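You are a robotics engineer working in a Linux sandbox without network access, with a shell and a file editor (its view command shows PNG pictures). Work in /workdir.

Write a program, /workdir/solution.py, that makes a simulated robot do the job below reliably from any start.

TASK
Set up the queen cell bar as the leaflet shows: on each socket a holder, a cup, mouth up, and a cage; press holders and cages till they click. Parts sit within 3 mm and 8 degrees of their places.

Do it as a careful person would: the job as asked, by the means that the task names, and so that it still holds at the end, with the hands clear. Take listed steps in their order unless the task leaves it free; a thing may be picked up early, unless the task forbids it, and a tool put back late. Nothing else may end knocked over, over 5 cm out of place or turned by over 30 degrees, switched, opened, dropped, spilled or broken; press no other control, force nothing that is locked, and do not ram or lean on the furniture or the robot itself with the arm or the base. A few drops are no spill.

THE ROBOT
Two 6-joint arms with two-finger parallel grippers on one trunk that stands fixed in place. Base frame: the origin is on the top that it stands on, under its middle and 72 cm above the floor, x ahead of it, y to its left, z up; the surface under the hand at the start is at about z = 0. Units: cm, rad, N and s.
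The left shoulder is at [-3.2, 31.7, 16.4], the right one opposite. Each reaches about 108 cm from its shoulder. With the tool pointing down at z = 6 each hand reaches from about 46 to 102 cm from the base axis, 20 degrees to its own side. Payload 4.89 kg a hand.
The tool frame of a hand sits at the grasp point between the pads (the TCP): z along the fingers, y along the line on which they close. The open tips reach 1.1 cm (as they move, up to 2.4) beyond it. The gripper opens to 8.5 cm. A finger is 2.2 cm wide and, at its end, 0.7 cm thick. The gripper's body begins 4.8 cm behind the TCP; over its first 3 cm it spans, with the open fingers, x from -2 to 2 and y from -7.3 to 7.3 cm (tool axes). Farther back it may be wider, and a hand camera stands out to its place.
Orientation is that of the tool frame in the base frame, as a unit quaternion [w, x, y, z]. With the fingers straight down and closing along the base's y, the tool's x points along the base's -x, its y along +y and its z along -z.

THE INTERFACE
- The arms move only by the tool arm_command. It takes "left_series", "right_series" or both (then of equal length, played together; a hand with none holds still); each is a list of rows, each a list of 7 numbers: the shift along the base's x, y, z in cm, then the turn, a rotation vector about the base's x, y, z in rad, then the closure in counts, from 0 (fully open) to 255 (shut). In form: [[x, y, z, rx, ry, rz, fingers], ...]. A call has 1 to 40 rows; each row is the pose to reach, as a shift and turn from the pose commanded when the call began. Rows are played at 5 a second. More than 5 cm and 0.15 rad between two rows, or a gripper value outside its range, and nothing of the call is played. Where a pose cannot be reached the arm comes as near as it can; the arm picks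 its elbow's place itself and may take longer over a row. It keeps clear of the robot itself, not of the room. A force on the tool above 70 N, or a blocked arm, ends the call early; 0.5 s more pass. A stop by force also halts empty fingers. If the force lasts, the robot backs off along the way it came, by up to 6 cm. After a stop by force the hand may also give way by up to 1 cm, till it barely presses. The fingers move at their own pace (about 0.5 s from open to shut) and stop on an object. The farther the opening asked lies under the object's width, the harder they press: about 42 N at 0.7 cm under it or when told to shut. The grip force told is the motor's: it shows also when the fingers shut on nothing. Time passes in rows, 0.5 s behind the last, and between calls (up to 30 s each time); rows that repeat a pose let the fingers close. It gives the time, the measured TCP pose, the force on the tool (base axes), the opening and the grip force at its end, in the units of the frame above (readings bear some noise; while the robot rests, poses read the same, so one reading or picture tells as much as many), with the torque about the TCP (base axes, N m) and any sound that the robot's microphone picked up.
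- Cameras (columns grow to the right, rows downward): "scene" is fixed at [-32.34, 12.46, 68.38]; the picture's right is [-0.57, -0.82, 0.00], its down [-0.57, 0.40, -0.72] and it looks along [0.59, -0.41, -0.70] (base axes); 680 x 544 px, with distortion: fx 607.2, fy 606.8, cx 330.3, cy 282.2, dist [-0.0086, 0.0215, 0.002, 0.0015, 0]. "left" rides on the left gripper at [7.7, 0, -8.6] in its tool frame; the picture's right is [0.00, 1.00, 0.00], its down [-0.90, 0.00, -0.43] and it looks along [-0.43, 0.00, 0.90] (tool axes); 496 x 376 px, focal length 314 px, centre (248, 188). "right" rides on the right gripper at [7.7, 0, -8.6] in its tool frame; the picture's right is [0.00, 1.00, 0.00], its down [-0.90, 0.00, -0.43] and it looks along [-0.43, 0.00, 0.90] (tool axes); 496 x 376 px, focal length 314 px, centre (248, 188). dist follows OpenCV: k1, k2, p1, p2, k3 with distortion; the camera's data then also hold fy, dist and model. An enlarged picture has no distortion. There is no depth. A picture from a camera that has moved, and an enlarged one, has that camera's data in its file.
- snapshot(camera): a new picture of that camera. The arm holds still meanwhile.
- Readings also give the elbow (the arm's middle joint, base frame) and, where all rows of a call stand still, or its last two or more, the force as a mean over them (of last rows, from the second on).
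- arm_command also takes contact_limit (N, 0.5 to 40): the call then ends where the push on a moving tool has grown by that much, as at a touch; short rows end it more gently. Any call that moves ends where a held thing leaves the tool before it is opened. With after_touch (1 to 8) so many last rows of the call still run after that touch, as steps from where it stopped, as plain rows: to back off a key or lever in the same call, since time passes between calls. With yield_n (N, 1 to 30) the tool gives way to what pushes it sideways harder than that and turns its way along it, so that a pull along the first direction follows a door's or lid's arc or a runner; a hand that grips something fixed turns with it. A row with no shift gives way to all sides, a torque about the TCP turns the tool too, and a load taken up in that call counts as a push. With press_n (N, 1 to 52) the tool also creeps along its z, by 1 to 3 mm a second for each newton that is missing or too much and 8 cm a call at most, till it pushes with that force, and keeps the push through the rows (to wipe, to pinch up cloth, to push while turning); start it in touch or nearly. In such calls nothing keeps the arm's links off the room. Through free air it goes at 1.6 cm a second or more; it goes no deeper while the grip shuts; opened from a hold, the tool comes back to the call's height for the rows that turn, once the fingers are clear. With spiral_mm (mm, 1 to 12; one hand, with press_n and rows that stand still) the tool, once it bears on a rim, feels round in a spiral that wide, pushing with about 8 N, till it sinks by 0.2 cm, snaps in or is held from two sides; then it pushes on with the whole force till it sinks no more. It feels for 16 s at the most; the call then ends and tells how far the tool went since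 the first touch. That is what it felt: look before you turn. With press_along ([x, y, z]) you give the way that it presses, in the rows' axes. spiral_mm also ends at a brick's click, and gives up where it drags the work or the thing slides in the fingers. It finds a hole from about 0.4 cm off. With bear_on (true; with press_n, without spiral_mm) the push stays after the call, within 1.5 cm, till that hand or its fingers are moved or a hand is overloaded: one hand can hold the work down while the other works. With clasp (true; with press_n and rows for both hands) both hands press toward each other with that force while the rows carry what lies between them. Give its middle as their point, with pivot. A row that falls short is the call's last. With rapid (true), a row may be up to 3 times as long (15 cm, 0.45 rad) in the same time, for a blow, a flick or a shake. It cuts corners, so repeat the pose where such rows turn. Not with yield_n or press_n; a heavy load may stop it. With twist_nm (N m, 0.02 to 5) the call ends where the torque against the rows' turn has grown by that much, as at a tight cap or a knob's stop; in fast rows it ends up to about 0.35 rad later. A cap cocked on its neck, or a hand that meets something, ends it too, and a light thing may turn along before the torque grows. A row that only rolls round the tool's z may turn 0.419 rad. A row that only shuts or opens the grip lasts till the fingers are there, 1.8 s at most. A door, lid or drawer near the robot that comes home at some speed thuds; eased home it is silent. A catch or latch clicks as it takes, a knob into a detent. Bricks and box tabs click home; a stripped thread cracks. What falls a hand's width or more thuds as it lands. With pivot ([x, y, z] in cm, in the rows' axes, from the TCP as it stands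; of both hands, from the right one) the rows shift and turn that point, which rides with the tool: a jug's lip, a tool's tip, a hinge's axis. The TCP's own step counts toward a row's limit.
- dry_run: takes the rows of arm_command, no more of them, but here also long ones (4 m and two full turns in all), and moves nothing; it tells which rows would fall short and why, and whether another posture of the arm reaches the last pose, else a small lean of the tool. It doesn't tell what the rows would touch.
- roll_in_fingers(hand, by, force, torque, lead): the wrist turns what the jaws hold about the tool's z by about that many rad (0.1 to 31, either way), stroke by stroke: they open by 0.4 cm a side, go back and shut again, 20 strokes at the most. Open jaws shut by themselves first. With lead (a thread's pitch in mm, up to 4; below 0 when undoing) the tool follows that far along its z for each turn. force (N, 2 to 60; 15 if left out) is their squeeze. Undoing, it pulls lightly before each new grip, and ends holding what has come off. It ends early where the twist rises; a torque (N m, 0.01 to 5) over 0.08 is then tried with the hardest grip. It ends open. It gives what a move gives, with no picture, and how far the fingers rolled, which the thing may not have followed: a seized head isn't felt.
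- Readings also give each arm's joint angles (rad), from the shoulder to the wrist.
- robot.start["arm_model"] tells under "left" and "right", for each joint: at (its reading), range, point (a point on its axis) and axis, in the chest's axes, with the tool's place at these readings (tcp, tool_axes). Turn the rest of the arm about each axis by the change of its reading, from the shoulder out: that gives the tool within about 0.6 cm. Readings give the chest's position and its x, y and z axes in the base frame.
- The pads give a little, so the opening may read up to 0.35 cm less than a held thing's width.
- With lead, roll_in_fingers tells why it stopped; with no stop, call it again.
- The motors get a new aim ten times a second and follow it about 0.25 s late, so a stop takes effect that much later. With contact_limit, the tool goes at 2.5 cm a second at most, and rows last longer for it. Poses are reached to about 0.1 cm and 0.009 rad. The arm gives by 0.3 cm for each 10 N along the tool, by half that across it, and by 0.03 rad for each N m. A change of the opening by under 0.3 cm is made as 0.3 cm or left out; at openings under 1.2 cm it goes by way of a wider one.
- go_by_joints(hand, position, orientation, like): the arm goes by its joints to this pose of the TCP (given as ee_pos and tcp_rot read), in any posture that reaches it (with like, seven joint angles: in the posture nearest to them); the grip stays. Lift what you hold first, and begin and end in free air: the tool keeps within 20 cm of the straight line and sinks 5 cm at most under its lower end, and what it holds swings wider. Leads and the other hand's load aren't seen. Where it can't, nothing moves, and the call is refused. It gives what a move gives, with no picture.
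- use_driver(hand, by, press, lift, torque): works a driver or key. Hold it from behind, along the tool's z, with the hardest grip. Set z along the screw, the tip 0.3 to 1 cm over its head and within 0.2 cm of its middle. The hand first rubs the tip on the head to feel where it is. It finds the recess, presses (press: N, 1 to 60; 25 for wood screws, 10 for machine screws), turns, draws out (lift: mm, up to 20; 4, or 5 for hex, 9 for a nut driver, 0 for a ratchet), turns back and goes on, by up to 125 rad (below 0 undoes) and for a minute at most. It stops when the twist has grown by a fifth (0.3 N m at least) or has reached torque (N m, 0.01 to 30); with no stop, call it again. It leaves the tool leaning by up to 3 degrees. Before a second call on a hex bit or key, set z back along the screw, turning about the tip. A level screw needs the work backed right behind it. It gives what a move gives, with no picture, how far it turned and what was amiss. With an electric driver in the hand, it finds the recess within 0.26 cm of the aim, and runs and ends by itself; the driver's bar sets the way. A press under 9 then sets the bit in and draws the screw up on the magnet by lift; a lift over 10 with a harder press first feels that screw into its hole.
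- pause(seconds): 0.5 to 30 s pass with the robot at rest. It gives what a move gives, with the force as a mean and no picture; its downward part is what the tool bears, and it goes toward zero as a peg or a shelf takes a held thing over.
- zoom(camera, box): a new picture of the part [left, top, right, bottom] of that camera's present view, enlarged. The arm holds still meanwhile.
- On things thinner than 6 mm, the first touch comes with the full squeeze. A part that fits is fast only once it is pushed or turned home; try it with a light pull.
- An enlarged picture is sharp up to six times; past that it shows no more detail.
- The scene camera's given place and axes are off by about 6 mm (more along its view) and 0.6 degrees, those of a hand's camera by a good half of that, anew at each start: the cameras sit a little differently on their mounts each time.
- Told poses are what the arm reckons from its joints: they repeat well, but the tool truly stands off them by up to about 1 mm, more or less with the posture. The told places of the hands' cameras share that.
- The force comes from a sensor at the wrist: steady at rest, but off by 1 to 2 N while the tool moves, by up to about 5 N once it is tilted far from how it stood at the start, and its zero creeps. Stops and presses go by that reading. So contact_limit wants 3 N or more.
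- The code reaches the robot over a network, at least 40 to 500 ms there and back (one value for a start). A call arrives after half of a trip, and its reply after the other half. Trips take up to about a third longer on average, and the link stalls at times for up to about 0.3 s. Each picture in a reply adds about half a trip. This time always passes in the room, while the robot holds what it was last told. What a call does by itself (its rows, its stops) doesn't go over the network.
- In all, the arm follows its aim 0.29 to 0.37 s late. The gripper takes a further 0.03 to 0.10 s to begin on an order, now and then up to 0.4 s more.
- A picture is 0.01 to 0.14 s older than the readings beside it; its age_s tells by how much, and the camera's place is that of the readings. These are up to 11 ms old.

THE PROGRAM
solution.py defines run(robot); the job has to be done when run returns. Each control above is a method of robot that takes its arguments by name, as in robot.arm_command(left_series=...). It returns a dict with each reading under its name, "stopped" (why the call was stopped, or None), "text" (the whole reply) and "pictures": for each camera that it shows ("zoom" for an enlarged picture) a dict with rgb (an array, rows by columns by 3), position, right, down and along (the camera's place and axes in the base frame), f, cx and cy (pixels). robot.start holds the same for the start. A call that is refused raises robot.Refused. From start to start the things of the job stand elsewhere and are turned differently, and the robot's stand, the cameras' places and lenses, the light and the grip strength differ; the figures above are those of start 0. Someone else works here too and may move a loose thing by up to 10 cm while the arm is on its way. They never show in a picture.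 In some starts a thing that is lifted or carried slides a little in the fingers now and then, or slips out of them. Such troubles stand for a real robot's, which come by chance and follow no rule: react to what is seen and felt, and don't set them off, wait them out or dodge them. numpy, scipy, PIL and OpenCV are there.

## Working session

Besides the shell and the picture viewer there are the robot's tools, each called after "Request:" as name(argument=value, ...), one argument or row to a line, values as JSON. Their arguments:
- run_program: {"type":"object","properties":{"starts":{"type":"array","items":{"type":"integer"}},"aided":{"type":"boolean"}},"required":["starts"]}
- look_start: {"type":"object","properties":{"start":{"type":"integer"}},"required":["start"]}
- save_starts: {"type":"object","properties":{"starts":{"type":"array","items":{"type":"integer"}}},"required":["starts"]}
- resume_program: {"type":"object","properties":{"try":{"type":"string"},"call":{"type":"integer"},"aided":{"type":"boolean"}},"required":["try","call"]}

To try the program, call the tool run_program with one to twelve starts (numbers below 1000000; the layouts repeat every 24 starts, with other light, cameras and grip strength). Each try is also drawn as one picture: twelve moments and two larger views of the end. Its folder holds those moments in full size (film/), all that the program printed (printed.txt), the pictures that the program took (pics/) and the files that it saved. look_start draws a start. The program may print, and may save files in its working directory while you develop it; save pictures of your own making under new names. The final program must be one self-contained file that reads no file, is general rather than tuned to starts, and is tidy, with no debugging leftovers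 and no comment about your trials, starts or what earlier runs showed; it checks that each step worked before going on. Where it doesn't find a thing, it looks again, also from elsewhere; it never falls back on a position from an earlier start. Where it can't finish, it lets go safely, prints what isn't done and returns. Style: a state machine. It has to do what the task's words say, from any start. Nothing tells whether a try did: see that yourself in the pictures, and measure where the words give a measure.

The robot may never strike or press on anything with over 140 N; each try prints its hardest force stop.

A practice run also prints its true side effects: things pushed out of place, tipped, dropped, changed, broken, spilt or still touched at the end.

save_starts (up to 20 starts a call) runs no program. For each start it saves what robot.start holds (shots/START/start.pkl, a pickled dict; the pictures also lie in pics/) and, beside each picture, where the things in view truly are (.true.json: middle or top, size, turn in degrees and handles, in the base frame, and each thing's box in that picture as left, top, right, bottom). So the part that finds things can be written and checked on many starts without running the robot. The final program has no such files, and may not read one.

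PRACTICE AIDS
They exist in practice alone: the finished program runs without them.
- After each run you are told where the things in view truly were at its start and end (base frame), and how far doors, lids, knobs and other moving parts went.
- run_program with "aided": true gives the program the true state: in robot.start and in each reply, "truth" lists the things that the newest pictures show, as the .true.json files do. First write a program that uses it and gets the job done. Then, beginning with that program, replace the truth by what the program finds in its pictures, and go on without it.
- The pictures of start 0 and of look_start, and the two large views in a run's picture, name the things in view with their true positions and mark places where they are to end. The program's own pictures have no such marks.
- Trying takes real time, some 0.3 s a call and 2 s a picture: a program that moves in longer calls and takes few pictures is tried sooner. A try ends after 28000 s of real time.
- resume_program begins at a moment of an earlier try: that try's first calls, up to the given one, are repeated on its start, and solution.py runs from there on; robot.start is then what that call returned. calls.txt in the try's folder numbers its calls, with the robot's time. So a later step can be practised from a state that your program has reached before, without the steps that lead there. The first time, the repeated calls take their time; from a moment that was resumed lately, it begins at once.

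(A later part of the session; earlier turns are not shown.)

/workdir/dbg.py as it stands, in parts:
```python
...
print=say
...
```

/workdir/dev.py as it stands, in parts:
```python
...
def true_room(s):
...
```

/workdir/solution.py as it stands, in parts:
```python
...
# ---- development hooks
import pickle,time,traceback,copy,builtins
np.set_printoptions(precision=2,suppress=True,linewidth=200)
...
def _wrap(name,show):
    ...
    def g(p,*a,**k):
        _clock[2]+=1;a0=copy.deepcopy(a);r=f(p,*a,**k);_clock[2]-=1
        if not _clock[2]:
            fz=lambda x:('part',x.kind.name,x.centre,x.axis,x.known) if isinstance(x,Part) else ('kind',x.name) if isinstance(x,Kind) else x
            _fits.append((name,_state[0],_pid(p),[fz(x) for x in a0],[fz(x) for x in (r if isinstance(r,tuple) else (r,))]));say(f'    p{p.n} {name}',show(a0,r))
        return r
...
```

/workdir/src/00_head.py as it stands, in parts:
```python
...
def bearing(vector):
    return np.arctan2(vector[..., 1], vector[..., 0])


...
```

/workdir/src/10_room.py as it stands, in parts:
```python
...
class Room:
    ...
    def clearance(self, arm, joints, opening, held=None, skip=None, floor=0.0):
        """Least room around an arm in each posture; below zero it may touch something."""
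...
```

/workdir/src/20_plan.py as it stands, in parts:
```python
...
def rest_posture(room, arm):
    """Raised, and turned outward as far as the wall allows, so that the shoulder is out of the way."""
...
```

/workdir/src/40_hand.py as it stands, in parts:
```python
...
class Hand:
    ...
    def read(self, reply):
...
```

```bash
cd /workdir && cat src/30_vision.py
```

```text
# -------------------------------------------------------------------- pictures

class Picture:
    """A hand camera's picture; pose is the camera's (x right, y down, z along)."""

    def __init__(self, data, pose, screens=(), bench_colour=0.0):
        self.rgb = cv2.GaussianBlur(data["rgb"].astype(np.float32), (0, 0), 0.7)
        self.focal, self.centre = data["f"], np.array([data["cx"], data["cy"]]) - 0.5
        self.size = np.array(self.rgb.shape[1::-1])
        self.pose, self.eye = pose, pose[:3, 3]
        self.screens = np.reshape(screens, (-1, 4))  # balls that hide what is behind them
        self.bench_colour = bench_colour
        red, green, blue = np.moveaxis(np.log(self.rgb + 10), -1, 0)
        self.colour = np.float32(np.stack([red - green, green - blue, green], -1) - bench_colour)

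    def pixels(self, points):
        seen = local(self.pose, points)
        return self.centre + self.focal * seen[..., :2] / np.maximum(seen[..., 2:], 0.1)

    def scale(self, point):
        """Pixels to a cm at this point."""
        return self.focal / max(local(self.pose, point)[2], 1.0)

    def at_height(self, pixels, height):
        rays = (pixels - self.centre) / self.focal @ self.pose[:3, :2].T + self.pose[:3, 2]
        return self.eye + rays * (height - self.eye[2]) / np.minimum(rays[..., 2:], -0.05)

    def shows(self, points):
        pixels = self.pixels(points)
        free = to_capsule(self.screens[:, :3], self.eye, points, self.screens[:, 3]) > 0.05
        return ((pixels > 3) & (pixels < self.size - 4)).all(-1) & free.all(-1)

    def read(self, image, points):
        return sample(image, self.pixels(points))

    def cover(self, *bodies):
        """The pixels that convex bodies with these corners cover."""
        mask = np.zeros(self.rgb.shape[:2], np.uint8)
        for corners in bodies:
            if (local(self.pose, corners)[:, 2] > 1.0).any():
                pixels = np.clip(self.pixels(corners), -2e4, 2e4)
                cv2.fillConvexPoly(mask, cv2.convexHull(np.round(pixels).astype(np.int32)), 1)
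        return mask > 0

    def balance(self, bench):
        """Takes the colour of these pixels for the bench's, if there are enough of them."""
        offset = np.median(self.colour[bench], 0) if bench.mean() > 0.05 else 0.0
        self.colour -= offset
        self.bench_colour = self.bench_colour + offset
        return self.bench_colour

    def pale(self):
        redness, _, brightness = np.moveaxis(self.colour, -1, 0)
        return (redness < -0.05) & (brightness > 0.0)

    def coloured_like(self, kind):
        """The pixels that have the colour of this kind of part."""
        redness, yellowness, brightness = np.moveaxis(self.colour, -1, 0)
        if kind is CAGE:
            return (yellowness + 0.5 * brightness > 0.4) & (redness < 0.1)
        if kind is CUP:
            return (redness + 0.1 * brightness > 0.1) & (yellowness > 0.1)
        green, step = self.rgb[..., 1], int(0.4 * self.focal / self.eye[2]) + 1
        around = cv2.resize(cv2.medianBlur(np.uint8(green[::step, ::step]), 17), green.shape[::-1])
        return (redness < -0.05) & (redness > -0.35) & (yellowness < 0.05) & (green > 1.1 * around)

    def relief(self, part):
        """The image in which a part's outline stands out; a cage's holes are filled in."""
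        if part.kind is not CAGE:
            return self.rgb
        size = 2 * int(0.3 * self.scale(part.centre)) + 3
        yellow = np.clip(self.rgb @ np.float32([-0.6, 2.0, -1.6]), 0, None)
        disc = cv2.getStructuringElement(cv2.MORPH_ELLIPSE, (size, size))
        return cv2.morphologyEx(yellow, cv2.MORPH_CLOSE, disc)[..., None]


def sample(image, pixels):
    places = np.float32(pixels).reshape(len(np.atleast_2d(pixels)), -1, 2)
    values = cv2.remap(np.float32(image), places, None, cv2.INTER_LINEAR, borderMode=cv2.BORDER_REPLICATE)
    return values.reshape(pixels.shape[:-1] + image.shape[2:])


# ------------------------------------------------------------ fitting outlines

def dashes(points):
    """A line through points, as pairs of points."""
    return np.stack([points[:-1], points[1:]], 1)


def straight(start, end, count):
    return dashes(np.linspace(start, end, count + 1))


def projected(picture, outline):
    """Middles and normals of an outline's dashes in a picture."""
    ends = picture.pixels(outline)
    return ends.mean(1), unit((ends[:, 1] - ends[:, 0])[:, ::-1] * (1, -1))


def best_shift(image, middles, normals, reach, blur):
    """The shift, of at most reach pixels, that lays most dashes on edges, and their share."""
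    step = max(blur / 1.2, 1.0)
    offsets = step * np.arange(-int(reach / step) - 1, int(reach / step) + 2)
    shifts = grid(offsets, offsets)
    smooth = cv2.GaussianBlur(image, (0, 0), blur).reshape(image.shape)
    ahead, behind = (sample(smooth, (middles + side * blur * normals)[:, None] + shifts) for side in (1, -1))
    contrast = norm(ahead - behind)
    scores = (contrast / (contrast + 15.0)).mean(0) * (1 - 0.08 * (norm(shifts) / offsets[-1]) ** 2)
    return shifts[scores.argmax()], scores.max()


def nearest_edges(image, middles, normals, reach):
    """How far along its normal each dash is from an edge, and that edge's contrast."""
    offsets = np.arange(-reach - 1.5, reach + 1.6, 0.5)
    sideways = np.multiply.outer(normals[:, ::-1] * (1, -1), [-1.5, 0.0, 1.5]).swapaxes(1, 2)
    pixels = (middles[:, None] + sideways)[:, :, None] + offsets[:, None] * normals[:, None, None]
    profile = sample(image, pixels).mean(1)
    slope, offsets = norm(profile[:, 2:] - profile[:, :-2]), offsets[2:-2]
    before, here, after = slope[:, :-2], slope[:, 1:-1], slope[:, 2:]
    merit = np.sqrt(here) * ((here >= before) & (here > after)) * np.exp(-(offsets / reach) ** 2)
    best = np.arange(len(middles)), merit.argmax(1)
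    between = (after - before)[best] / np.maximum(2 * here - before - after, 1e-6)[best]
    return offsets[best[1]] + 0.25 * np.clip(between, -1, 1), here[best] * (merit[best] > 0)


def fit_pose(views, outline, guess, spread, slack):
    """Moves a pose until its outline lies on the edges in the views (picture, image).

    outline(pose, picture) gives the dashes in the pose's own frame, spread how far each of
    its three shifts and turns may be off, slack how far to search. Gives the pose and the
    share of the outline that was found.
    """
    spread, values, found = np.array(spread), np.zeros(6), 0.0

    def pose_at(values):
        return guess @ small_pose(values * spread)

    def misses(values):
        pose = pose_at(values)
        return np.concatenate([dot(picture.pixels(place(pose, points)) - aims, normals)
                               for picture, points, aims, normals in matches] + [0.5 * values] * 6)

    for reach in (None, 7.0, 5.0, 3.0, 3.0, 2.0):
        pose, matches, shown = pose_at(values), [], 0
        for picture, image in views:
            lines = outline(pose, picture)
            lines = lines[picture.shows(place(pose, lines.mean(1)))]
            if len(lines) < 12:
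                continue
            points, scale = lines.mean(1), picture.scale(place(pose, lines.mean((0, 1))))
            middles, normals = projected(picture, place(pose, lines))
            shown += len(lines)
            if reach is None:
                shift, _ = best_shift(image, middles, normals, slack * scale, 1.2 + 0.02 * scale)
                matches += [(picture, points, middles + shift, way) for way in np.eye(2)]
            else:
                offsets, contrast = nearest_edges(image, middles, normals, reach)
                aims, sharp = middles + offsets[:, None] * normals, contrast > 2.5
                matches.append((picture, points[sharp], aims[sharp], normals[sharp]))
        if not shown:
            return guess, 0.0
        result = least_squares(misses, values, loss="cauchy", f_scale=(reach or 200.0) / 3, max_nfev=12)
        values, found = result.x, (abs(result.fun[:-36]) < 1.3).sum() / shown
    return pose_at(values), found


def pad_outline(_pose, _picture):
    """Edges of the fully opened fingers' pads, in the tool frame."""
    lines = np.vstack([
        straight((1.1, 4.935, -2.4), (1.1, 4.935, 0.6), 10), straight((1.1, 4.425, -2.4), (1.1, 4.425, 0.6), 10),
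        straight((-1.1, 4.275, -2.1), (-1.1, 4.275, 0.5), 10), straight((-0.6, 4.275, 1.14), (0.6, 4.275, 1.14), 8),
        straight((1.1, 4.5, -2.615), (1.1, 4.87, -2.615), 6), straight((0.98, 4.38, 0.96), (0.98, 4.82, 0.96), 6)])
    return np.vstack([lines, lines * (1, -1, 1)])


def bar_outline(pose, picture):
    """Edges of the pale wood that shows between the sockets' plates."""
    eye, lines = local(pose, picture.eye), []
    for side in (-1, 1):
        for x in np.add(SOCKETS, side * PLATE_HALF_LENGTH):
            z = BAR_TOP if (eye[0] - x) * side > 0 else PLATE_TOP
            lines.append(straight((x, -1.1, z), (x, 1.1, z), 6))
        for x in np.add(SOCKETS[1:], SOCKETS[:-1]) / 2:
            lines.append(straight((x - 1.2, 0, BAR_TOP), (x + 1.2, 0, BAR_TOP), 7) + (0, side * BAR_HALF_WIDTH, 0))
    return np.vstack(lines)


def leaflet_face(across, up):
    """Points of the leaflet's sloping face, in its frame."""
    across, up = grid(across, up).T
    return np.column_stack([across, up * np.cos(LEAFLET_SLOPE), up * np.sin(LEAFLET_SLOPE)])


def leaflet_outline(_pose, _picture):
    corners = leaflet_face([-LEAFLET_HALF_WIDTH, LEAFLET_HALF_WIDTH], [0.0, 22.0])
    return np.vstack([straight(corners[a], corners[b], 16) for a, b in ((0, 1), (0, 2), (2, 3))])


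def tube_outline(part, eye):
    """What the eye sees of a part's rims and flanks."""
    kind, sight = part.kind, eye - part.centre
    height = sight @ part.axis + kind.length / 2
    flank = np.arccos(min(kind.radius / max(norm(np.cross(sight, part.axis)), 1e-6), 1.0))
    lines = []
    for end, facing in ((0.0, height < 0), (kind.length, height > kind.length)):
        first, last = (flank, 2 * np.pi + (-flank if kind is CAGE else flank)) if facing else (-flank, flank)
        angles = np.linspace(first, last, int(5 * (last - first)) + 1)
        lines.append(dashes(part.ring(end, kind.radius, angles, sight)))
        if facing and end and part.known and kind is not CAGE:
            lines.append(dashes(part.ring(end - 0.1 * (kind is HOLDER), kind.bore, angles, sight)))
    count = int(10 * norm(np.cross(unit(sight), part.axis)))
    for angle in (-flank, flank):
        for low, high in ((0.1, 1.0), (5.6, 6.4)) if kind is CAGE else ((0.1, kind.length - 0.1),):
            lines.append(straight(*part.ring(np.array([low, high]), kind.radius - 0.015, angle, sight), count))
    return np.vstack(lines)


def fit_part(picture, part, axes, spread, slack):
    """The part as the picture shows it, moved along and about these axes, and the share found."""
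    guess = make_pose(axes, part.centre)
    own = part.moved(np.linalg.inv(guess))
    pose, found = fit_pose([(picture, picture.relief(part))],
                           lambda pose, _: tube_outline(own, local(pose, picture.eye)), guess, spread, slack)
    return own.moved(pose), found


# -------------------------------------------------------------- finding things

def best_fit(fits):
    return max(fits, key=lambda fit: fit[1], default=(None, 0.0))


def find_pads(pictures, tool):
    """Where the tool seems to be in pictures of its open fingers, and the share found."""
    views = [(picture, picture.rgb) for picture in pictures]
    sight = unit(tool[:3, 3] - pictures[0].eye)
    spread = (0.5, 0.5, 0.5, 0.008, 0.008, 0.008)
    pose, _ = best_fit(fit_pose(views, pad_outline, shifted(tool, depth * sight), spread, 1.1)
                       for depth in np.linspace(-0.9, 0.9, 7))
    return fit_pose(views, pad_outline, make_pose(tool[:3, :3], pose[:3, 3]), spread, 0.05)


def find_bar(picture):
    """The pose at which the bar's pattern of pale and dark patches fits best, and how well."""
    pitch, middle = 0.4, picture.at_height(picture.centre, BAR_TOP)
    across, along = np.meshgrid(pitch * np.arange(-7, 8), pitch * np.arange(-42, 43))
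    wood = (abs(across) < BAR_HALF_WIDTH) & (abs(along) < 15.0)
    pattern = np.float32(wood & (abs(along[..., None] - SOCKETS).min(-1) > PLATE_HALF_LENGTH))
    steps = pitch * np.arange(-150, 151)
    plane = grid(steps, steps, [BAR_TOP]).reshape(len(steps), -1, 3)
    best = None, 0.0
    for yaw in np.radians(np.arange(-180, 0, 3)):
        points = place(flat_pose(*middle[:2], yaw), plane)
        match = cv2.matchTemplate(picture.read(picture.rgb[..., 1], points), pattern, cv2.TM_CCOEFF_NORMED)
        points = points[42:-42, 7:-7]
        for end in (-12.0, 12.0):
            pixels = picture.pixels(points + end * level(yaw))
            match[((pixels < 0) | (pixels > picture.size)).any(-1)] = 0
        if match.max() > best[1]:
            best = flat_pose(*points.reshape(-1, 3)[match.argmax(), :2], yaw), match.max()
    return best


def find_leaflet(pictures, bar):
    """The leaflet's pose, from its pale face and the bench around it, or None."""
    width = LEAFLET_HALF_WIDTH
    inside = leaflet_face(np.linspace(1.2 - width, width - 1.2, 9), [1.2, 8.0, 16.0])
    outside = np.vstack([grid(np.linspace(-width, width, 12), [-1.5], [0]),
                         leaflet_face([-width - 1.5, width + 1.5], [0.0, 2.0, 4.0, 6.0])])
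    poses = np.array([bar @ flat_pose(*values) for values in grid(
        np.arange(-36, 37, 1.5), np.arange(8, 42, 1.5), np.radians(np.arange(-40, 41, 4)))])
    points = np.vstack([inside, outside]) @ poses[:, :3, :3].swapaxes(1, 2) + poses[:, None, :3, 3]
    scores = 0.0
    for picture in pictures:
        votes = np.where(picture.pale(), 1.0, -1.0) * (picture.colour[..., 2] > -1.0)
        scores += picture.read(np.pad(votes[1:-1, 1:-1], 1), points) @ np.r_[[1] * len(inside), [-1] * len(outside)]
    pose, found = fit_pose([(picture, picture.rgb) for picture in pictures], leaflet_outline,
                           poses[scores.argmax()], (2, 2, 0, 0, 0, 0.1), 1.0)
    return pose if found > 0.4 else None


def find_skeps(pictures, bar):
    """Columns (foot, radius, height) around the large straw-coloured things on the bench."""
    along, across = np.arange(-70, 71, 1.5), np.arange(-40, WALL_BEHIND_BAR, 1.5)
    points = place(bar, grid(along, across, [8.0])).reshape(len(along), -1, 3)
    votes = 0
    for picture in pictures:
        size = int(7.0 * picture.focal / picture.eye[2]) | 1
        redness, yellowness, brightness = np.moveaxis(cv2.blur(picture.colour, (5, 5)), -1, 0)
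        straw = np.uint8((yellowness + 0.7 * np.minimum(brightness, 0) > 0.2) & (redness < 0.2))
        straw = cv2.morphologyEx(straw, cv2.MORPH_OPEN, cv2.getStructuringElement(cv2.MORPH_ELLIPSE, (size, size)),
                                 borderType=cv2.BORDER_CONSTANT, borderValue=0)
        votes += picture.shows(points) * np.where(picture.read(straw, points) > 0.5, 1.0, -0.9)
    count, labels = cv2.connectedComponents(np.uint8(votes > 0))
    circles = [cv2.minEnclosingCircle(np.float32(points[labels == label][:, :2])) for label in range(1, count)]
    return [(np.array(foot), 0.85 * radius, 1.5 * radius) for foot, radius in circles if radius > 5.5]


def resting(kind, spot, axis):
    """A part that stands or lies on the spot."""
    return Part(kind, spot + UP * (kind.length / 2 if abs(axis[2]) > 0.7 else kind.radius), axis)


def colour_share(picture, part):
    """How much of the place where the part should show has its colour."""
    inside = picture.cover(part.hull())
    return picture.coloured_like(part.kind)[inside].sum() / max(inside.sum(), 1)


def fit_resting(picture, part, slack):
    """Measures a part that rests on something; the share found is zero if its colour is wrong."""
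    part, found = fit_part(picture, part, np.eye(3), (1, 1, 0, 0, 0, 0.3 * part.lying), slack)
    return part, found * (colour_share(picture, part) > (0.5 if part.kind is CAGE else 0.12))


def find_part(picture, kind, point, floors):
    """The part that shows in the direction of the point, standing or lying at one of these heights."""
    image, scale = picture.relief(Part(kind, point, UP)), picture.scale(point)
    guesses = []
    for floor in floors:
        for axis in [UP, *level(np.radians(np.arange(0, 180, 12)))]:
            height = resting(kind, floor * UP, axis).centre[2]
            guess = Part(kind, picture.at_height(picture.pixels(point), height), axis)
            shift, score = best_shift(image, *projected(picture, tube_outline(guess, picture.eye)),
                                      0.45 * kind.length * scale, 1.0 + 0.02 * kind.length * scale)
            guess.centre = picture.at_height(picture.pixels(point) + shift, height)
            guesses.append((score + 0.3 * (not guess.lying and not floor), guess))
    guesses.sort(key=lambda guess: -guess[0])
    fits = [fit_resting(picture, guess, 0.1) for _, guess in guesses[:3 + len(floors)]]
    return best_fit((part, found - 0.05 * (part.lying != (kind is CAGE))) for part, found in fits)


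def largest_patch(picture, mask, kind):
    """The middle and the pixels of the largest patch that may be such a part, or None."""
    scale = picture.focal / picture.eye[2]
    size = int(0.6 * scale) | 1
    closed = cv2.morphologyEx(np.uint8(mask), cv2.MORPH_CLOSE, np.ones((size, size), np.uint8))
    _, labels, stats, middles = cv2.connectedComponentsWithStats(closed)
    for label in 1 + np.argsort(-stats[1:, cv2.CC_STAT_AREA]):
        point = picture.at_height(middles[label], 1.4)
        area = stats[label, cv2.CC_STAT_AREA] / picture.scale(point) ** 2 / (2 * kind.radius * kind.length)
        if 0.15 < area < 5.0:
            return point, labels == label
    return None


def open_bench(picture, room):
    """The pixels in which nothing large hides the bench."""
    width, height = picture.size // 4
    points = picture.at_height(4 * grid(range(height), range(width))[:, ::-1] + 1.5, 1.4)
    free = picture.shows(points) & room.on_bench(points) & (unit(picture.eye - points)[:, 2] > 0.6)
    free[free] = room.in_sight(picture.eye, points[free])
    return cv2.resize(np.uint8(free).reshape(height, width), picture.size, interpolation=cv2.INTER_NEAREST) > 0


def with_ends_told(picture, part):
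    """The part with its axis toward its top, if the picture shows whether one end is flat or hollow."""
    kind = part.kind
    turned = replace(part, axis=part.axis * np.sign((picture.eye - part.centre) @ part.axis))
    radii, angles = grid(np.linspace(0.2 * kind.bore, kind.bore + 0.06 * (kind is not CAGE), 8),
                         np.radians(np.arange(0, 360, 10))).T
    face = turned.ring(kind.length, radii[:, None], angles)
    if unit(picture.eye - turned.along(kind.length)) @ turned.axis < 0.4 or not picture.shows(face).all():
        return part
    shades = picture.read(np.log(picture.rgb[..., 0] + 10), face)
    slopes = np.column_stack([radii * np.cos(angles), radii * np.sin(angles), np.ones_like(radii)])
    roughness = np.std(shades - slopes @ np.linalg.lstsq(slopes, shades, rcond=None)[0])
    if 0.032 < roughness < 0.048:
        return part
    top = (roughness > 0.04) != (kind is CAGE) or kind is HOLDER
    return replace(turned, axis=turned.axis if top else -turned.axis, known=True)
```

```bash
cd /workdir && cat sm.py seg.sh ed.py view.py ex/ref.py; sed -i 's/import pickle,time,traceback,copy,builtins/import pickle,time,traceback,builtins\nfrom copy import deepcopy/; s/copy.deepcopy(a)/deepcopy(a)/' dbg.py; grep -n "copy" dbg.py; ls runs | tail -15
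```

```text
import re,sys,glob
AB={'APPROACH':'A','PICK':'p','ALIGN':'a','INSERT':'i','RELEASE':'r','VERIFY':'v','PUSH_HOME':'h','INSPECT':'?','SEARCH':'S','REVIEW':'R','PUT_DOWN':'D','LET_GO':'L','RECOVER':'!','FINISH':'F'}
for pat in sys.argv[1:]:
  for f in sorted(glob.glob(f'/workdir/runs/{pat}*/out.txt'),key=lambda f:int(re.findall(r'start(\d+)',f)[0])):
    G=[['',0,'']];end='';t=0;n=0;last=''
    for l in open(f):
        m=re.match(r'([A-Z_]+) t=(\d+) #(\d+)',l)
        if m:
            if last=='SEARCH' and int(m[3])>n: G[-1][2]+=str(int(m[3])-n)
            t=m[2];n=int(m[3]);last=m[1]
            if m[1]=='APPROACH':
                k=re.search(r'(left|right) (\w+)\[(.*?)\]',l);xy=k[3].split();G.append([{'holder':'H','cup':'c','cage':'G'}[k[2]],f'#{m[3]}{k[1][0]}({float(xy[0]):.0f},{float(xy[1]):.0f})',''])
            else: G[-1][2]+=AB.get(m[1],'')
        elif l.startswith('Socket'): end+='+' if 'complete' in l else '-'
        elif l.startswith('real'): end+=' '+l.strip()
        elif re.match(r'[A-Z]',l): G[-1][2]+=f'<{l.strip()[:70]}>'
    o=[]
    for k,w,s in G:
        nom={'H':'pairvhv','c':'pairv','G':'pairv','':''}[k]
        o.append(k+s[len(nom):] if s.startswith(nom) and not s[len(nom):].startswith('h') else k+'~'+s[3:] if s.startswith('pDL') else f'[{k}{w}{s}]')
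    print(f.split('/')[3],' '.join(o),end,f't{t} #{n}')
seg () 
{ 
    awk -v a="$2" -v b="$3" '{ if (match($0,/^ +[#p][0-9]+/)) {n=substr($1,2)+0}; if (n>=a && n<=b) print }' $1/out.txt | sed -E 's/ +/ /g' | cut -c1-${4:-260}
}
def rep(f,*pairs):
    import glob
    f=glob.glob(f'/workdir/src/{f}*')[0];s=open(f).read()
    for a,b in zip(pairs[::2],pairs[1::2]):
        assert s.count(a)==1,(f,s.count(a),a)
        s=s.replace(a,b)
    open(f,'w').write(s)
def redef(f,name,new):
    """replace a def (by name) with new text"""
    import glob,ast
    f=glob.glob(f'/workdir/src/{f}*')[0];s=open(f).read();L=s.split('\n')
    n=[x for x in ast.walk(ast.parse(s)) if isinstance(x,(ast.FunctionDef,ast.ClassDef)) and x.name==name];assert len(n)==1,name
    L[n[0].lineno-1:n[0].end_lineno]=new.strip('\n').split('\n');open(f,'w').write('\n'.join(L))
def add(f,new):
    import glob
    open(glob.glob(f'/workdir/src/{f}*')[0],'a').write(new)
exec(open('/workdir/ex/d.py').read())
KK={k.name:k for k in STEPS}
def thaw(x): return Part(KK[x[1]],*x[2:]) if isinstance(x,tuple) and x and isinstance(x[0],str) and x[0]=='part' else KK[x[1]] if isinstance(x,tuple) and x and isinstance(x[0],str) and x[0]=='kind' else x
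_c={}
def load(run):
    if run not in _c:
        _c.clear();pics,fits=pickle.load(open(f'/workdir/runs/{run}/dbg.pkl','rb'));_c[run]=pics,[(n,st,i,[thaw(x) for x in a],[thaw(x) for x in r]) for n,st,i,a,r in fits]
    return _c[run]
def pic(run,i): return Picture(*load(run)[0][i])
def label(im,t):
    im=np.ascontiguousarray(im);cv2.putText(im,t,(4,20),0,.65,(0,0,0),4);cv2.putText(im,t,(4,20),0,.65,(0,255,255),1);return im
def shown(run,i):
    i=min(load(run)[0],key=lambda k:abs(k-i));p=pic(run,i);im=np.ascontiguousarray(load(run)[0][i][0]['rgb']).copy();F=[f for f in load(run)[1] if f[2]==i];t=f'{run[9:]}:{i}'
    P=[f for f in F if f[0] in('fit_part','fit_resting','find_part','fit_held','fit_seated') and f[4][0] is not None]
    if P:
        f=max(P,key=lambda f:f[4][1]);draw(p,tube_outline(f[4][0],p.eye),im);t+=f' {f[1]} {f[4][1]:.2f}'
    for f in F:
        if f[0]=='bar':
            L=place(f[4][0],bar_outline(f[4][0],p));draw(p,L[p.shows(L.mean(1))],im)
    return label(im,t)
if __name__=='__main__':
    ims=[];cols=int(sys.argv[1]);w=int(sys.argv[2])
    for a in sys.argv[3:]:
        if '_' in a: run=a
        else: ims.append(shown(run,int(a)))
    sheet(ims,cols,size=(w,w*376//496))
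_so=Hand.set_opening
_gl=Hand.glide
def _glide(s,*a,**k):
    if _state[0]=='pick' and s.held is not None:
        g=s.held.moved(s.pose);p=s.shoot(g.hull(0.8),False);t=_tell('ref',g);_fits.append(('ref','pick',p.n,[('part',g.kind.name,g.centre,g.axis,True),s.pose,t],[]))
    return _gl(s,*a,**k)
Hand.glide=_glide
5:from copy import deepcopy
33:        _clock[2]+=1;a0=deepcopy(a);r=f(p,*a,**k);_clock[2]-=1
012_start15
012_start2
012_start3
013_start0
013_start1
013_start14
013_start20
013_start23
013_start3
013_start4
013_start5
013_start6
013_start7
013_start8
013_start9
```

```bash
cd /workdir && python3 - <<'E'
s=open('sm.py').read()
s=s.replace("""G[-1][2]+=f'<{l.strip()[:70]}>'""","""G[-1][2]+='W' if 'no clear way' in l and 'interrupted' in l else 'w' if 'no clear way' in l else f'<{l.strip()[:50]}>'""")
open('sm.py','w').write(s)
E
python3 sm.py 013; . ./seg.sh; grep -n "no clear way" runs/013_start6/out.txt | head -2; grep -n "no clear way" runs/013_start20/out.txt | head -2
```

```text
013_start0 S41 H H H HRS c [c#190l(15,-24)p!] [c#197l(37,-17)paiairv] c [c#237l(15,-23)S] cRS?? G G G GRSF ++++ real 779 cpu 86 t567 #365
013_start1 S114 H H H HRS [c#251r(37,1)p!S10?] c c c [c#320r(38,0)paiaiDL?S10?S10?S10?S10?] cRS????S8? G G<CRASH Traceback (most recent call last):><TypeError: 'module' object is not callable. Did yo>  real 928 cpu 137 t690 #487
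013_start3 S28 H H H HRS c c c cRS??? G [G#255r(50,-47)S7?] G G<CRASH Traceback (most recent call last):><TypeError: 'module' object is not callable. Did yo>  real 622 cpu 63 t462 #311
013_start4 S41 H H H HRS c c c cRS?S12??S9?S17?S7??? G G<CRASH Traceback (most recent call last):><TypeError: 'module' object is not callable. Did yo>  real 737 cpu 87 t528 #353
013_start5 S24 H H H HRS c c c cRS???? G G G GRSF ++++ real 759 cpu 69 t595 #333
013_start6 S26 H H [H#92r(34,30)W!] [H#92r(25,33)W!] [H#92r(34,30)W!] [H#92r(25,33)W!] [H#92r(34,30)W!] [H#92r(25,33)W!] [H#92r(34,30)W!] [H#92r(25,33)W!] [H#92r(34,30)W!] [H#92r(25,33)W!] [H#92r(34,30)W!] [H#92r(25,33)W!Sw71Sww72Sww79] c [c#329l(43,13)pairvhv??Sww74?] G GFW!FW!FW!FW!FW!FW!FW!FW!FW!FW!FW!FW!FW!FW!FW!FW!FW!FW!FW!FW!FW!FW!FW!FW!FW!FW!FW!FW!FW!FW!FW!FW!FW!FW!FW!FW!FW!FW!FW!FW!FW!FW!FW! ++-- real 1416 cpu 508 t1011 #473
013_start7 S19 [H#31l(42,20)S5] [H#40l(18,15)S4] H [H#75l(10,-2)S3] H H HRS [c#173l(38,8)paiaiDL] [c#196l(35,29)paiaiDL] c c [c#249l(41,12)paiaiDL] [c#272l(41,24)paiaiDL] [c#295l(41,18)paiaiDL] [c#318l(41,6)paiaiDL] [c#341l(41,6)S?] [c#347l(43,2)paiaiDL?S5?S5?S99] cS96S74???? G G GF +++- real 1482 cpu 205 t1426 #746
013_start8 S29 [H#40l(35,-15)S3] [H#47l(1,-26)S4] H H H HRS c [c#212l(7,-10)paDL] c c [c#259l(31,-10)S?] cRS??? G G<CRASH Traceback (most recent call last):><TypeError: 'module' object is not callable. Did yo>  real 798 cpu 99 t595 #337
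013_start9 S24 [H#35l(39,-22)S6] [H#44l(12,8)S3] H H H [H#139l(39,-22)S7] HRS c c c cRS???? G G<CRASH Traceback (most recent call last):><TypeError: 'module' object is not callable. Did yo>  real 709 cpu 84 t510 #305
013_start14 S17 [H#28l(22,-26)paDL] [H#45l(21,-5)S] H H [H#110l(7,-4)paDL] H HRS c c c cRS???? G G G<CRASH Traceback (most recent call last):><TypeError: 'module' object is not callable. Did yo>  real 816 cpu 90 t601 #347
013_start20 Swwwwwwwww83 H [H#123r(18,10)W!] [H#123r(10,29)W!] [H#123r(18,10)W!] [H#123r(10,29)W!] [H#123r(18,10)W!] [H#123r(10,29)W!] [H#123r(18,10)W!] [H#123r(10,29)W!] [H#123r(18,10)W!] [H#123r(10,29)W!] [H#123r(18,10)W!] [H#123r(10,29)W!Swwwwww89Swwwwwwwwww<A view was given up: the arm fell short>107] c???? GFW!FW!FW!FW!FW!FW!FW!FW!FW!FW!FW!FW!FW!FW!FW!FW!FW!FW!FW!FW!FW!FW!FW!FW!FW!FW!FW!FW!FW!FW!FW!FW!FW!FW!FW!FW!FW!FW!FW!FW!FW!FW!FW!FW! -+-- real 1416 cpu 624 t771 #364
013_start23 S25 [H#36l(32,-16)pa<ALIGN was interrupted: stopped in row 8 (left hand>!rvS4] H H H HRS c c c cRS???? G G<CRASH Traceback (most recent call last):><TypeError: 'module' object is not callable. Did yo>  real 654 cpu 75 t466 #304
119:APPROACH was interrupted: there is no clear way
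123:APPROACH was interrupted: there is no clear way
62:A view was given up: there is no clear way
65:A view was given up: there is no clear way
```

```bash
cd /workdir && . ./seg.sh; sed -n 100,121p runs/013_start6/out.txt | sed -E 's/ +/ /g' | cut -c1-220; echo; sed -n 1,66p runs/013_start20/out.txt | sed -E 's/ +/ /g' | cut -c1-160; cat dev.py; cat ex/d.py
```

```text
 #82 l n1 at[28.23 7.99 7.19] err[ 0. 0.01 -0.31] F[0.6 0.2 0.5] w1.77/49 low[28.39 7.98 4.13] 
RELEASE t=142 #82 [1, 0, 0, 0] loose 10 
 #83 l n1 at[28.23 7.98 7.18] err[ 0. -0.01 -0.01] F[ 0.5 -0.1 0.2] w2.75/0 
 #84 l n5 at[28.18 8.03 13.18] err[-0.05 0.05 0. ] F[ 0.4 0.1 -0.1] w2.75/0 
VERIFY t=146 #84 [1, 0, 0, 0] loose 10 
 p85 fit_part holder [28.37 7.95 5.19] [0. 0. 1.] found 0.92 d[-0. -0.08 0.49] 0.3deg
 TRUE seated1 holder d[ 0.13 -0.03 0.4 ] tilt 0 yaw 124.0
PUSH_HOME t=146 #85 [1, 0, 0, 0] loose 10 
 #86 l n4 at[28.39 8.05 10.66] err[0.02 0.02 0.04] F[-0.2 0.1 0.5] w0.72/0 
 #87 l n13 at[28.36 8. 8.52] err[-0.01 -0.03 0.4 ] F[ 0.5 -0.1 1.1] w0.72/0 {'stopped': 'touch'}
 #88 l n1 at[28.37 8.02 8.44] err[0. 0.02 0.42] F[-1.8 2. 12. ] w0.72/0 
 #89 l n1 at[28.37 8.01 8.06] err[ 0.01 -0.03 0.12] F[-3.8 3.5 14.9] w0.76/0 {'heard': 'snap'}
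 #90 l n1 at[28.37 8.01 8.07] err[ 0. 0. -0.43] F[-0.9 1.3 3.4] w0.76/0 
 #91 l n4 at[28.33 8.08 13.03] err[-0.04 0.05 -0.09] F[ 0.2 0.9 -0.6] w3.33/0 
VERIFY t=159 #91 [1, 0, 0, 0] loose 10 
 p92 fit_part holder [28.37 7.93 4.79] [ 0.01 -0.01 1. ] found 0.94 d[-0. -0.1 0.09] 0.7deg
 TRUE seated1 holder d[ 0.13 -0.13 0. ] tilt 1 yaw 124.0
CHOOSE t=159 #92 [1, 1, 0, 0] loose 10 
APPROACH t=159 #92 [1, 1, 0, 0] loose 10 right holder[33.64 29.98 1. ] [0. 0. 1.] tilt -9 cost 1.9 sock 2 fails 0
APPROACH was interrupted: there is no clear way
RECOVER t=159 #92 [1, 1, 0, 0] loose 10 
CHOOSE t=159 #92 [1, 1, 0, 0] loose 10 

GET_READY t=0 #0 [0, 0, 0, 0] loose 0 
 #1 l n10 at[33.39 26.93 62.57] err[0.01 0.05 0.03] F[ 0.5 -0.6 -0.3] w8.5/0 
 #5 r n11 at[ 32.39 -25.24 62.56] err[-0.03 0.01 0.02] F[-0.2 0.7 -0.1] w8.5/0 
FIND_BAR t=8 #8 [0, 0, 0, 0] loose 0 
 p4 bar True [28.45 -5.01] -89.94
FIND_LEAFLET t=8 #8 [0, 0, 0, 0] loose 0 
 #9 r n22 at[-10.18 -68.77 62.51] err[ 0.01 0.01 -0.03] F[ 0. 0.5 -0.6] w8.5/0 
 #10 r n1 at[-11.29 -68.09 62.51] err[ 0.03 -0.04 0. ] F[ 0.1 -0.2 0.2] w8.5/0 
 #11 l n10 at[35.38 -3.98 54.37] err[-0.03 -0.04 -0. ] F[-0.5 0.5 0.6] w8.5/0 
SEARCH t=22 #12 [0, 0, 0, 0] loose 0 
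 #13 l n7 at[31.53 -8.77 39.42] err[-0.02 0.05 -0.02] F[-0.3 0.3 0.6] w8.5/0 
 p15 find_part holder [17.79 10.33 1. ] [0. 0. 1.] found 0.96
 p16 find_part holder [17.34 -3.46 1. ] [0. 0. 1.] found 0.98
 p17 find_part holder [ 55.04 -21.69 0.9 ] [0.05 1. 0. ] found 0.34
 p18 find_part cup [37.29 0.51 0.8 ] [0. 0. 1.] found 1.00
 p19 find_part cup [16.89 14.01 0.8 ] [0. 0. 1.] found 0.81
 p20 find_part cup [38.33 24.99 0.6 ] [0.31 0.95 0. ] found 0.53
 p21 find_part cup [22.92 21.12 0.8 ] [0. 0. 1.] found 0.69
 p22 find_part cage [ 13.96 -14.93 1.35] [0.97 0.26 0. ] found 0.65
 p22 with_ends_told [0.97 0.26 0. ] False
 p23 find_part cage [ 36.05 -32.49 1.35] [0.46 0.89 0. ] found 0.91
 p23 with_ends_told [0.46 0.89 0. ] False
 p24 find_part cage [ 42.02 -19.19 1.35] [-0.72 0.69 0. ] found 0.97
 p24 with_ends_told [-0.72 0.69 0. ] False
 p25 find_part cage [ 22.66 -15.43 1.35] [-0.15 0.99 0. ] found 0.71
 p25 with_ends_told [-0.15 0.99 0. ] False
 #26 l n6 at[ 20.79 -22.16 39.03] err[ 0.02 0.03 -0.03] F[ 0.4 -0.1 0.1] w8.5/0 
 p28 find_part holder [ 58.58 -34.5 0.9 ] [0.39 0.92 0. ] found 0.84
 p29 find_part holder [ 54.81 -21.75 0.9 ] [0.2 0.98 0. ] found 0.36
 p30 find_part holder [54.85 -8.88 0.9 ] [0.94 0.35 0. ] found 0.26
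 #31 l n10 at[21.38 11.24 39.4 ] err[-0.02 -0. -0.04] F[-0.4 -0.5 0.8] w8.5/0 
 p33 find_part holder [10.39 29.38 1. ] [0. 0. 1.] found 0.96
 p34 find_part holder [47.7 12.12 0.9 ] [0.58 0.81 0. ] found 0.45
 p35 find_part holder [57.04 17.18 0.9 ] [-0.17 0.99 0. ] found 0.33
 p36 find_part holder [55.53 12.6 0.9 ] [0.12 0.99 0. ] found 0.33
 p37 find_part cup [22.88 21.05 0.8 ] [0. 0. 1.] found 0.96
 #38 l n5 at[30.45 17.24 39.46] err[ 0.06 -0.01 0.02] F[-0.6 -0.7 0.6] w8.5/0 
 p40 find_part holder [55.46 18.63 0.9 ] [0.48 0.88 0. ] found 0.69
 #41 l n4 at[36.37 17.25 39.37] err[-0.02 -0.01 -0.07] F[-0.1 -0.2 0.6] w8.5/0 
 p43 find_part holder [23.22 -3.83 0.9 ] [-1. 0.02 0. ] found 0.48
 p44 find_part cup [38.3 24.96 0.8 ] [0. 0. 1.] found 0.94
 #45 l n4 at[42.4 20.33 39.45] err[0.01 0.07 0.01] F[ 0. -0.5 0.7] w8.5/0 
 p47 find_part holder [68.94 20.87 0.9 ] [0.61 0.79 0. ] found 0.42
 #48 l n12 at[12.08 3.31 39.04] err[ 0.01 -0. -0.02] F[0.2 0.5 0.2] w8.5/0 
 #50 l n10 at[41.17 22.56 39.38] err[ 0.01 0. -0.06] F[-0.7 -1.2 0.9] w8.5/0 
 p52 find_part holder [ 1.46 16.99 0.9 ] [1. 0.09 0. ] found 0.13
 p53 find_part holder [ 7.79 11.75 1. ] [0. 0. 1.] found 0.00
 p54 find_part holder [11.52 17.01 0.9 ] [-0.44 0.9 0. ] found 0.26
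 p55 find_part cup [38.26 25. 0.8 ] [0. 0. 1.] found 0.93
 #56 l n15 at[ 2.22 -10.48 39.45] err[0.02 0.01 0.01] F[-0.4 -0.4 0.2] w8.5/0 
 p58 find_part holder [ 21.32 -28.13 0.9 ] [0.92 0.38 0. ] found 0.51
 #59 l n7 at[ 16.75 -19.86 37.13] err[ 0.01 -0.01 -0.01] F[-0.3 0.4 -0.1] w8.5/0 
 #61 l n11 at[51.85 -9.97 39.35] err[ 0.02 -0.05 -0.09] F[-0.6 -0.8 -0.2] w8.5/0 
 p63 find_part holder [ 6.68 -10.57 1. ] [0. 0. 1.] found 0.07
 p64 find_part holder [11.85 -8.71 0.9 ] [-0. 1. 0.] found 0.17
 p65 find_part holder [ 65.6 -33.56 0.9 ] [0.99 0.1 0. ] found 0.70
 p66 find_part cup [38.27 25.05 0.8 ] [0. 0. 1.] found 0.88
 #67 l n4 at[53.22 -4.4 39.43] err[ 0.03 0.03 -0.01] F[ 0. -0.9 0.7] w8.5/0 
 p69 find_part cup [38.25 25.02 0.8 ] [0. 0. 1.] found 0.91
 #70 l n11 at[ 25.75 -29.7 34.17] err[-0. -0.05 0.04] F[ 0.9 1.1 -0.2] w8.5/0 
 #72 l n17 at[44.16 28.49 39.35] err[ 0. -0.07 -0.09] F[ 1.1 -0.1 0.6] w8.5/0 
A view was given up: there is no clear way
 #74 l n5 at[45.66 37.43 39.43] err[ 0.06 0.01 -0.01] F[ 0.1 -0.3 0.7] w8.5/0 
 p76 find_part holder [68.77 25.19 0.9 ] [0.78 0.62 0. ] found 0.48
A view was given up: there is no clear way
 #77 l n14 at[ 6. 31.21 39.46] err[-0.01 0.05 0.02] F[0.1 0.1 0.2] w8.5/0 
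import json,pickle,glob,time,sys
SRC=''.join(open(f).read() for f in sorted(glob.glob('/workdir/src/*.py')))
exec(compile(SRC,'src','exec'))
np.set_printoptions(precision=2,suppress=True,linewidth=170)
KN={'cup holder':HOLDER,'cell cup':CUP,'cell cage':CAGE}
BARS={10:(23.5,0,-90),18:(23.5,-15,-90),20:(28.5,-5,-90)}
def truth(s):
    th={}
    for c in ['scene','left','right']:
        for t in json.load(open(f'/workdir/shots/{s%24}/pics/000_{c}.true.json'))['things']: th[(t['name'],tuple(t['centre']))]=t
    return list(th.values())
def true_room(s):
    st=pickle.load(open(f'/workdir/shots/{s%24}/start.pkl','rb'))
    room=Room([Arm('left',st),Arm('right',st)]);b=BARS.get(s%24)
    for t in truth(s):
        y=np.radians(t['yaw'])
        if t['name'] in KN: room.loose.append(Part(KN[t['name']],np.array(t['centre'])*[1,1,1.35/1.4 if t['tilt'] else 1],level(y) if t['tilt'] else UP,True))
        if t['name']=='queen cell bar': b=(*t['centre'][:2],t['yaw'])
        if 'leaflet' in t['name']: room.leaflet=flat_pose(*t['centre'][:2],y)@flat_pose(0,-9.65,0)
    room.bar=flat_pose(b[0],b[1],np.radians(b[2]));room.bulky=[(place(room.bar,[50,37,0]),10,17)]
    return room
exec(open('/workdir/dev.py').read())
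import os
def logs(ss=range(24)):
    for s in ss:
        f=sorted(glob.glob(f'/workdir/runs/0[01][089]_start{s}/log.pkl'))
        if f: yield (s,*pickle.load(open(f[0],'rb')))
def tparts(tr): return [Part(KN[t['name']],np.array(t['centre'])*[1,1,1.35/1.4 if t['tilt'] else 1],level(np.radians(t['yaw'])) if t['tilt'] else UP,True) for t in tr if t['name'] in KN]
def sheet(ims,cols,f='v/a.png',size=None):
    ims=[np.clip(i,0,255).astype(np.uint8) for i in ims]
    if size: ims=[cv2.resize(i,size,interpolation=cv2.INTER_AREA) for i in ims]
    while len(ims)%cols: ims.append(ims[0]*0)
    cv2.imwrite(f,np.vstack([np.hstack(ims[i:i+cols]) for i in range(0,len(ims),cols)])[:,:,::-1])
def draw(p,lines,im=None,col=(0,255,255)):
    im=np.ascontiguousarray(p.rgb.astype(np.uint8)) if im is None else im
    for q in p.pixels(lines.mean(1) if lines.ndim==3 else lines): 
        if abs(q).max()<2000: cv2.circle(im,tuple(np.round(q*16).astype(int)),18,col,-1,cv2.LINE_AA,4)
    return im
def screens(tool,w):
    b=hand_balls(w);b=b[b[:,2]>-7];return np.column_stack([place(tool,b[:,:3]),b[:,3]])
def calib(log,n):
    L=[l for l in log if l[0]=='pad' and l[1]==n];tm=L[0][3];ps=[Picture(l[2],tm) for l in L]
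    pose,f=find_pads(ps,np.eye(4))
    return tm,np.linalg.inv(pose)@tm,pose,f,ps
def overview(log):
    C={n:calib(log,n) for n in('left','right')};P=[];col={}
    for tag,n,d,q in log[::-1]:
        if tag=='pad': continue
        tool=camera_pose(d)@np.linalg.inv(C[n][0])
        col.setdefault(n,np.median(Picture(d,tool).colour[:200].reshape(-1,3),0))
        P.insert(0,Picture(d,tool@C[n][1],screens(tool,8.5),col[n]));P[0].q=q
    return C,P

def cached():
    if not os.path.exists('/tmp/ov.pkl'): pickle.dump([(s,overview(log)[1],tr) for s,log,tr in logs()],open('/tmp/ov.pkl','wb'))
    return pickle.load(open('/tmp/ov.pkl','rb'))
```

```bash
cd /workdir && cat > ex/w1.py <<'E'
exec(open('/workdir/view.py').read().split("if __name__")[0])
for s in range(24):
    room=true_room(s)
    o=[]
    for arm in room.arms:
        for a in room.arms: a.joints=rest_posture(room,a)
        q=rest_posture(room,arm)
        o.append((arm.name,round(q[0],2),room.clearance(arm,q,8.5,floor=3.)[0].round(2)))
    print(s,room.bar[:2,3],np.degrees(bearing(room.bar[:3,0])).round(),o)
E
python3 ex/w1.py
```

```text
0 [ 27.2 -22.3] -45.0 [('left', np.float64(0.45), np.float64(3.28)), ('right', np.float64(-2.6), np.float64(3.28))]
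1 [ 28.5 -10. ] -90.0 [('left', np.float64(-2.6), np.float64(3.28)), ('right', np.float64(-2.6), np.float64(3.28))]
2 [28.5  0. ] -90.0 [('left', np.float64(-2.6), np.float64(3.26)), ('right', np.float64(-2.6), np.float64(3.26))]
3 [ 27.2 -22.3] -45.0 [('left', np.float64(0.45), np.float64(3.28)), ('right', np.float64(-2.6), np.float64(3.28))]
4 [ 27.2 -22.3] -45.0 [('left', np.float64(0.45), np.float64(3.29)), ('right', np.float64(-2.6), np.float64(3.29))]
5 [28.5  5. ] -90.0 [('left', np.float64(-2.6), np.float64(3.27)), ('right', np.float64(-2.6), np.float64(3.27))]
6 [28.5  5. ] -90.0 [('left', np.float64(-2.6), np.float64(3.28)), ('right', np.float64(-2.6), np.float64(3.28))]
7 [28.5  0. ] -90.0 [('left', np.float64(-2.6), np.float64(3.27)), ('right', np.float64(-2.6), np.float64(3.27))]
8 [ 27.2 -22.3] -45.0 [('left', np.float64(0.45), np.float64(3.28)), ('right', np.float64(-2.6), np.float64(3.28))]
9 [ 27.2 -22.3] -45.0 [('left', np.float64(0.45), np.float64(3.29)), ('right', np.float64(-2.6), np.float64(3.29))]
10 [23.5  0. ] -90.0 [('left', np.float64(-2.6), np.float64(3.27)), ('right', np.float64(-2.6), np.float64(3.27))]
11 [ 27.2 -22.3] -45.0 [('left', np.float64(0.45), np.float64(3.28)), ('right', np.float64(-2.6), np.float64(3.28))]
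12 [ 27.2 -22.3] -45.0 [('left', np.float64(0.45), np.float64(3.29)), ('right', np.float64(-2.6), np.float64(3.29))]
13 [ 27.2 -22.3] -45.0 [('left', np.float64(0.45), np.float64(3.28)), ('right', np.float64(-2.6), np.float64(3.28))]
14 [ 27.2 -22.3] -45.0 [('left', np.float64(0.45), np.float64(3.29)), ('right', np.float64(-2.6), np.float64(3.29))]
15 [28.5 -5. ] -90.0 [('left', np.float64(-2.6), np.float64(3.28)), ('right', np.float64(-2.6), np.float64(3.28))]
16 [ 23.5 -15. ] -90.0 [('left', np.float64(-2.6), np.float64(3.29)), ('right', np.float64(-2.6), np.float64(3.29))]
17 [ 27.2 -22.3] -45.0 [('left', np.float64(0.45), np.float64(3.29)), ('right', np.float64(-2.6), np.float64(3.29))]
18 [ 23.5 -15. ] -90.0 [('left', np.float64(-2.6), np.float64(3.27)), ('right', np.float64(-2.6), np.float64(3.27))]
19 [28.5 10. ] -90.0 [('left', np.float64(-2.6), np.float64(3.27)), ('right', np.float64(-2.6), np.float64(3.27))]
20 [28.5 -5. ] -90.0 [('left', np.float64(-2.6), np.float64(3.28)), ('right', np.float64(-2.6), np.float64(3.28))]
21 [ 27.2 -22.3] -45.0 [('left', np.float64(0.45), np.float64(3.26)), ('right', np.float64(-2.6), np.float64(3.26))]
22 [ 27.2 -22.3] -45.0 [('left', np.float64(0.45), np.float64(3.27)), ('right', np.float64(-2.6), np.float64(3.27))]
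23 [ 20.2 -15.2] -45.0 [('left', np.float64(0.45), np.float64(3.27)), ('right', np.float64(-2.6), np.float64(3.27))]
```

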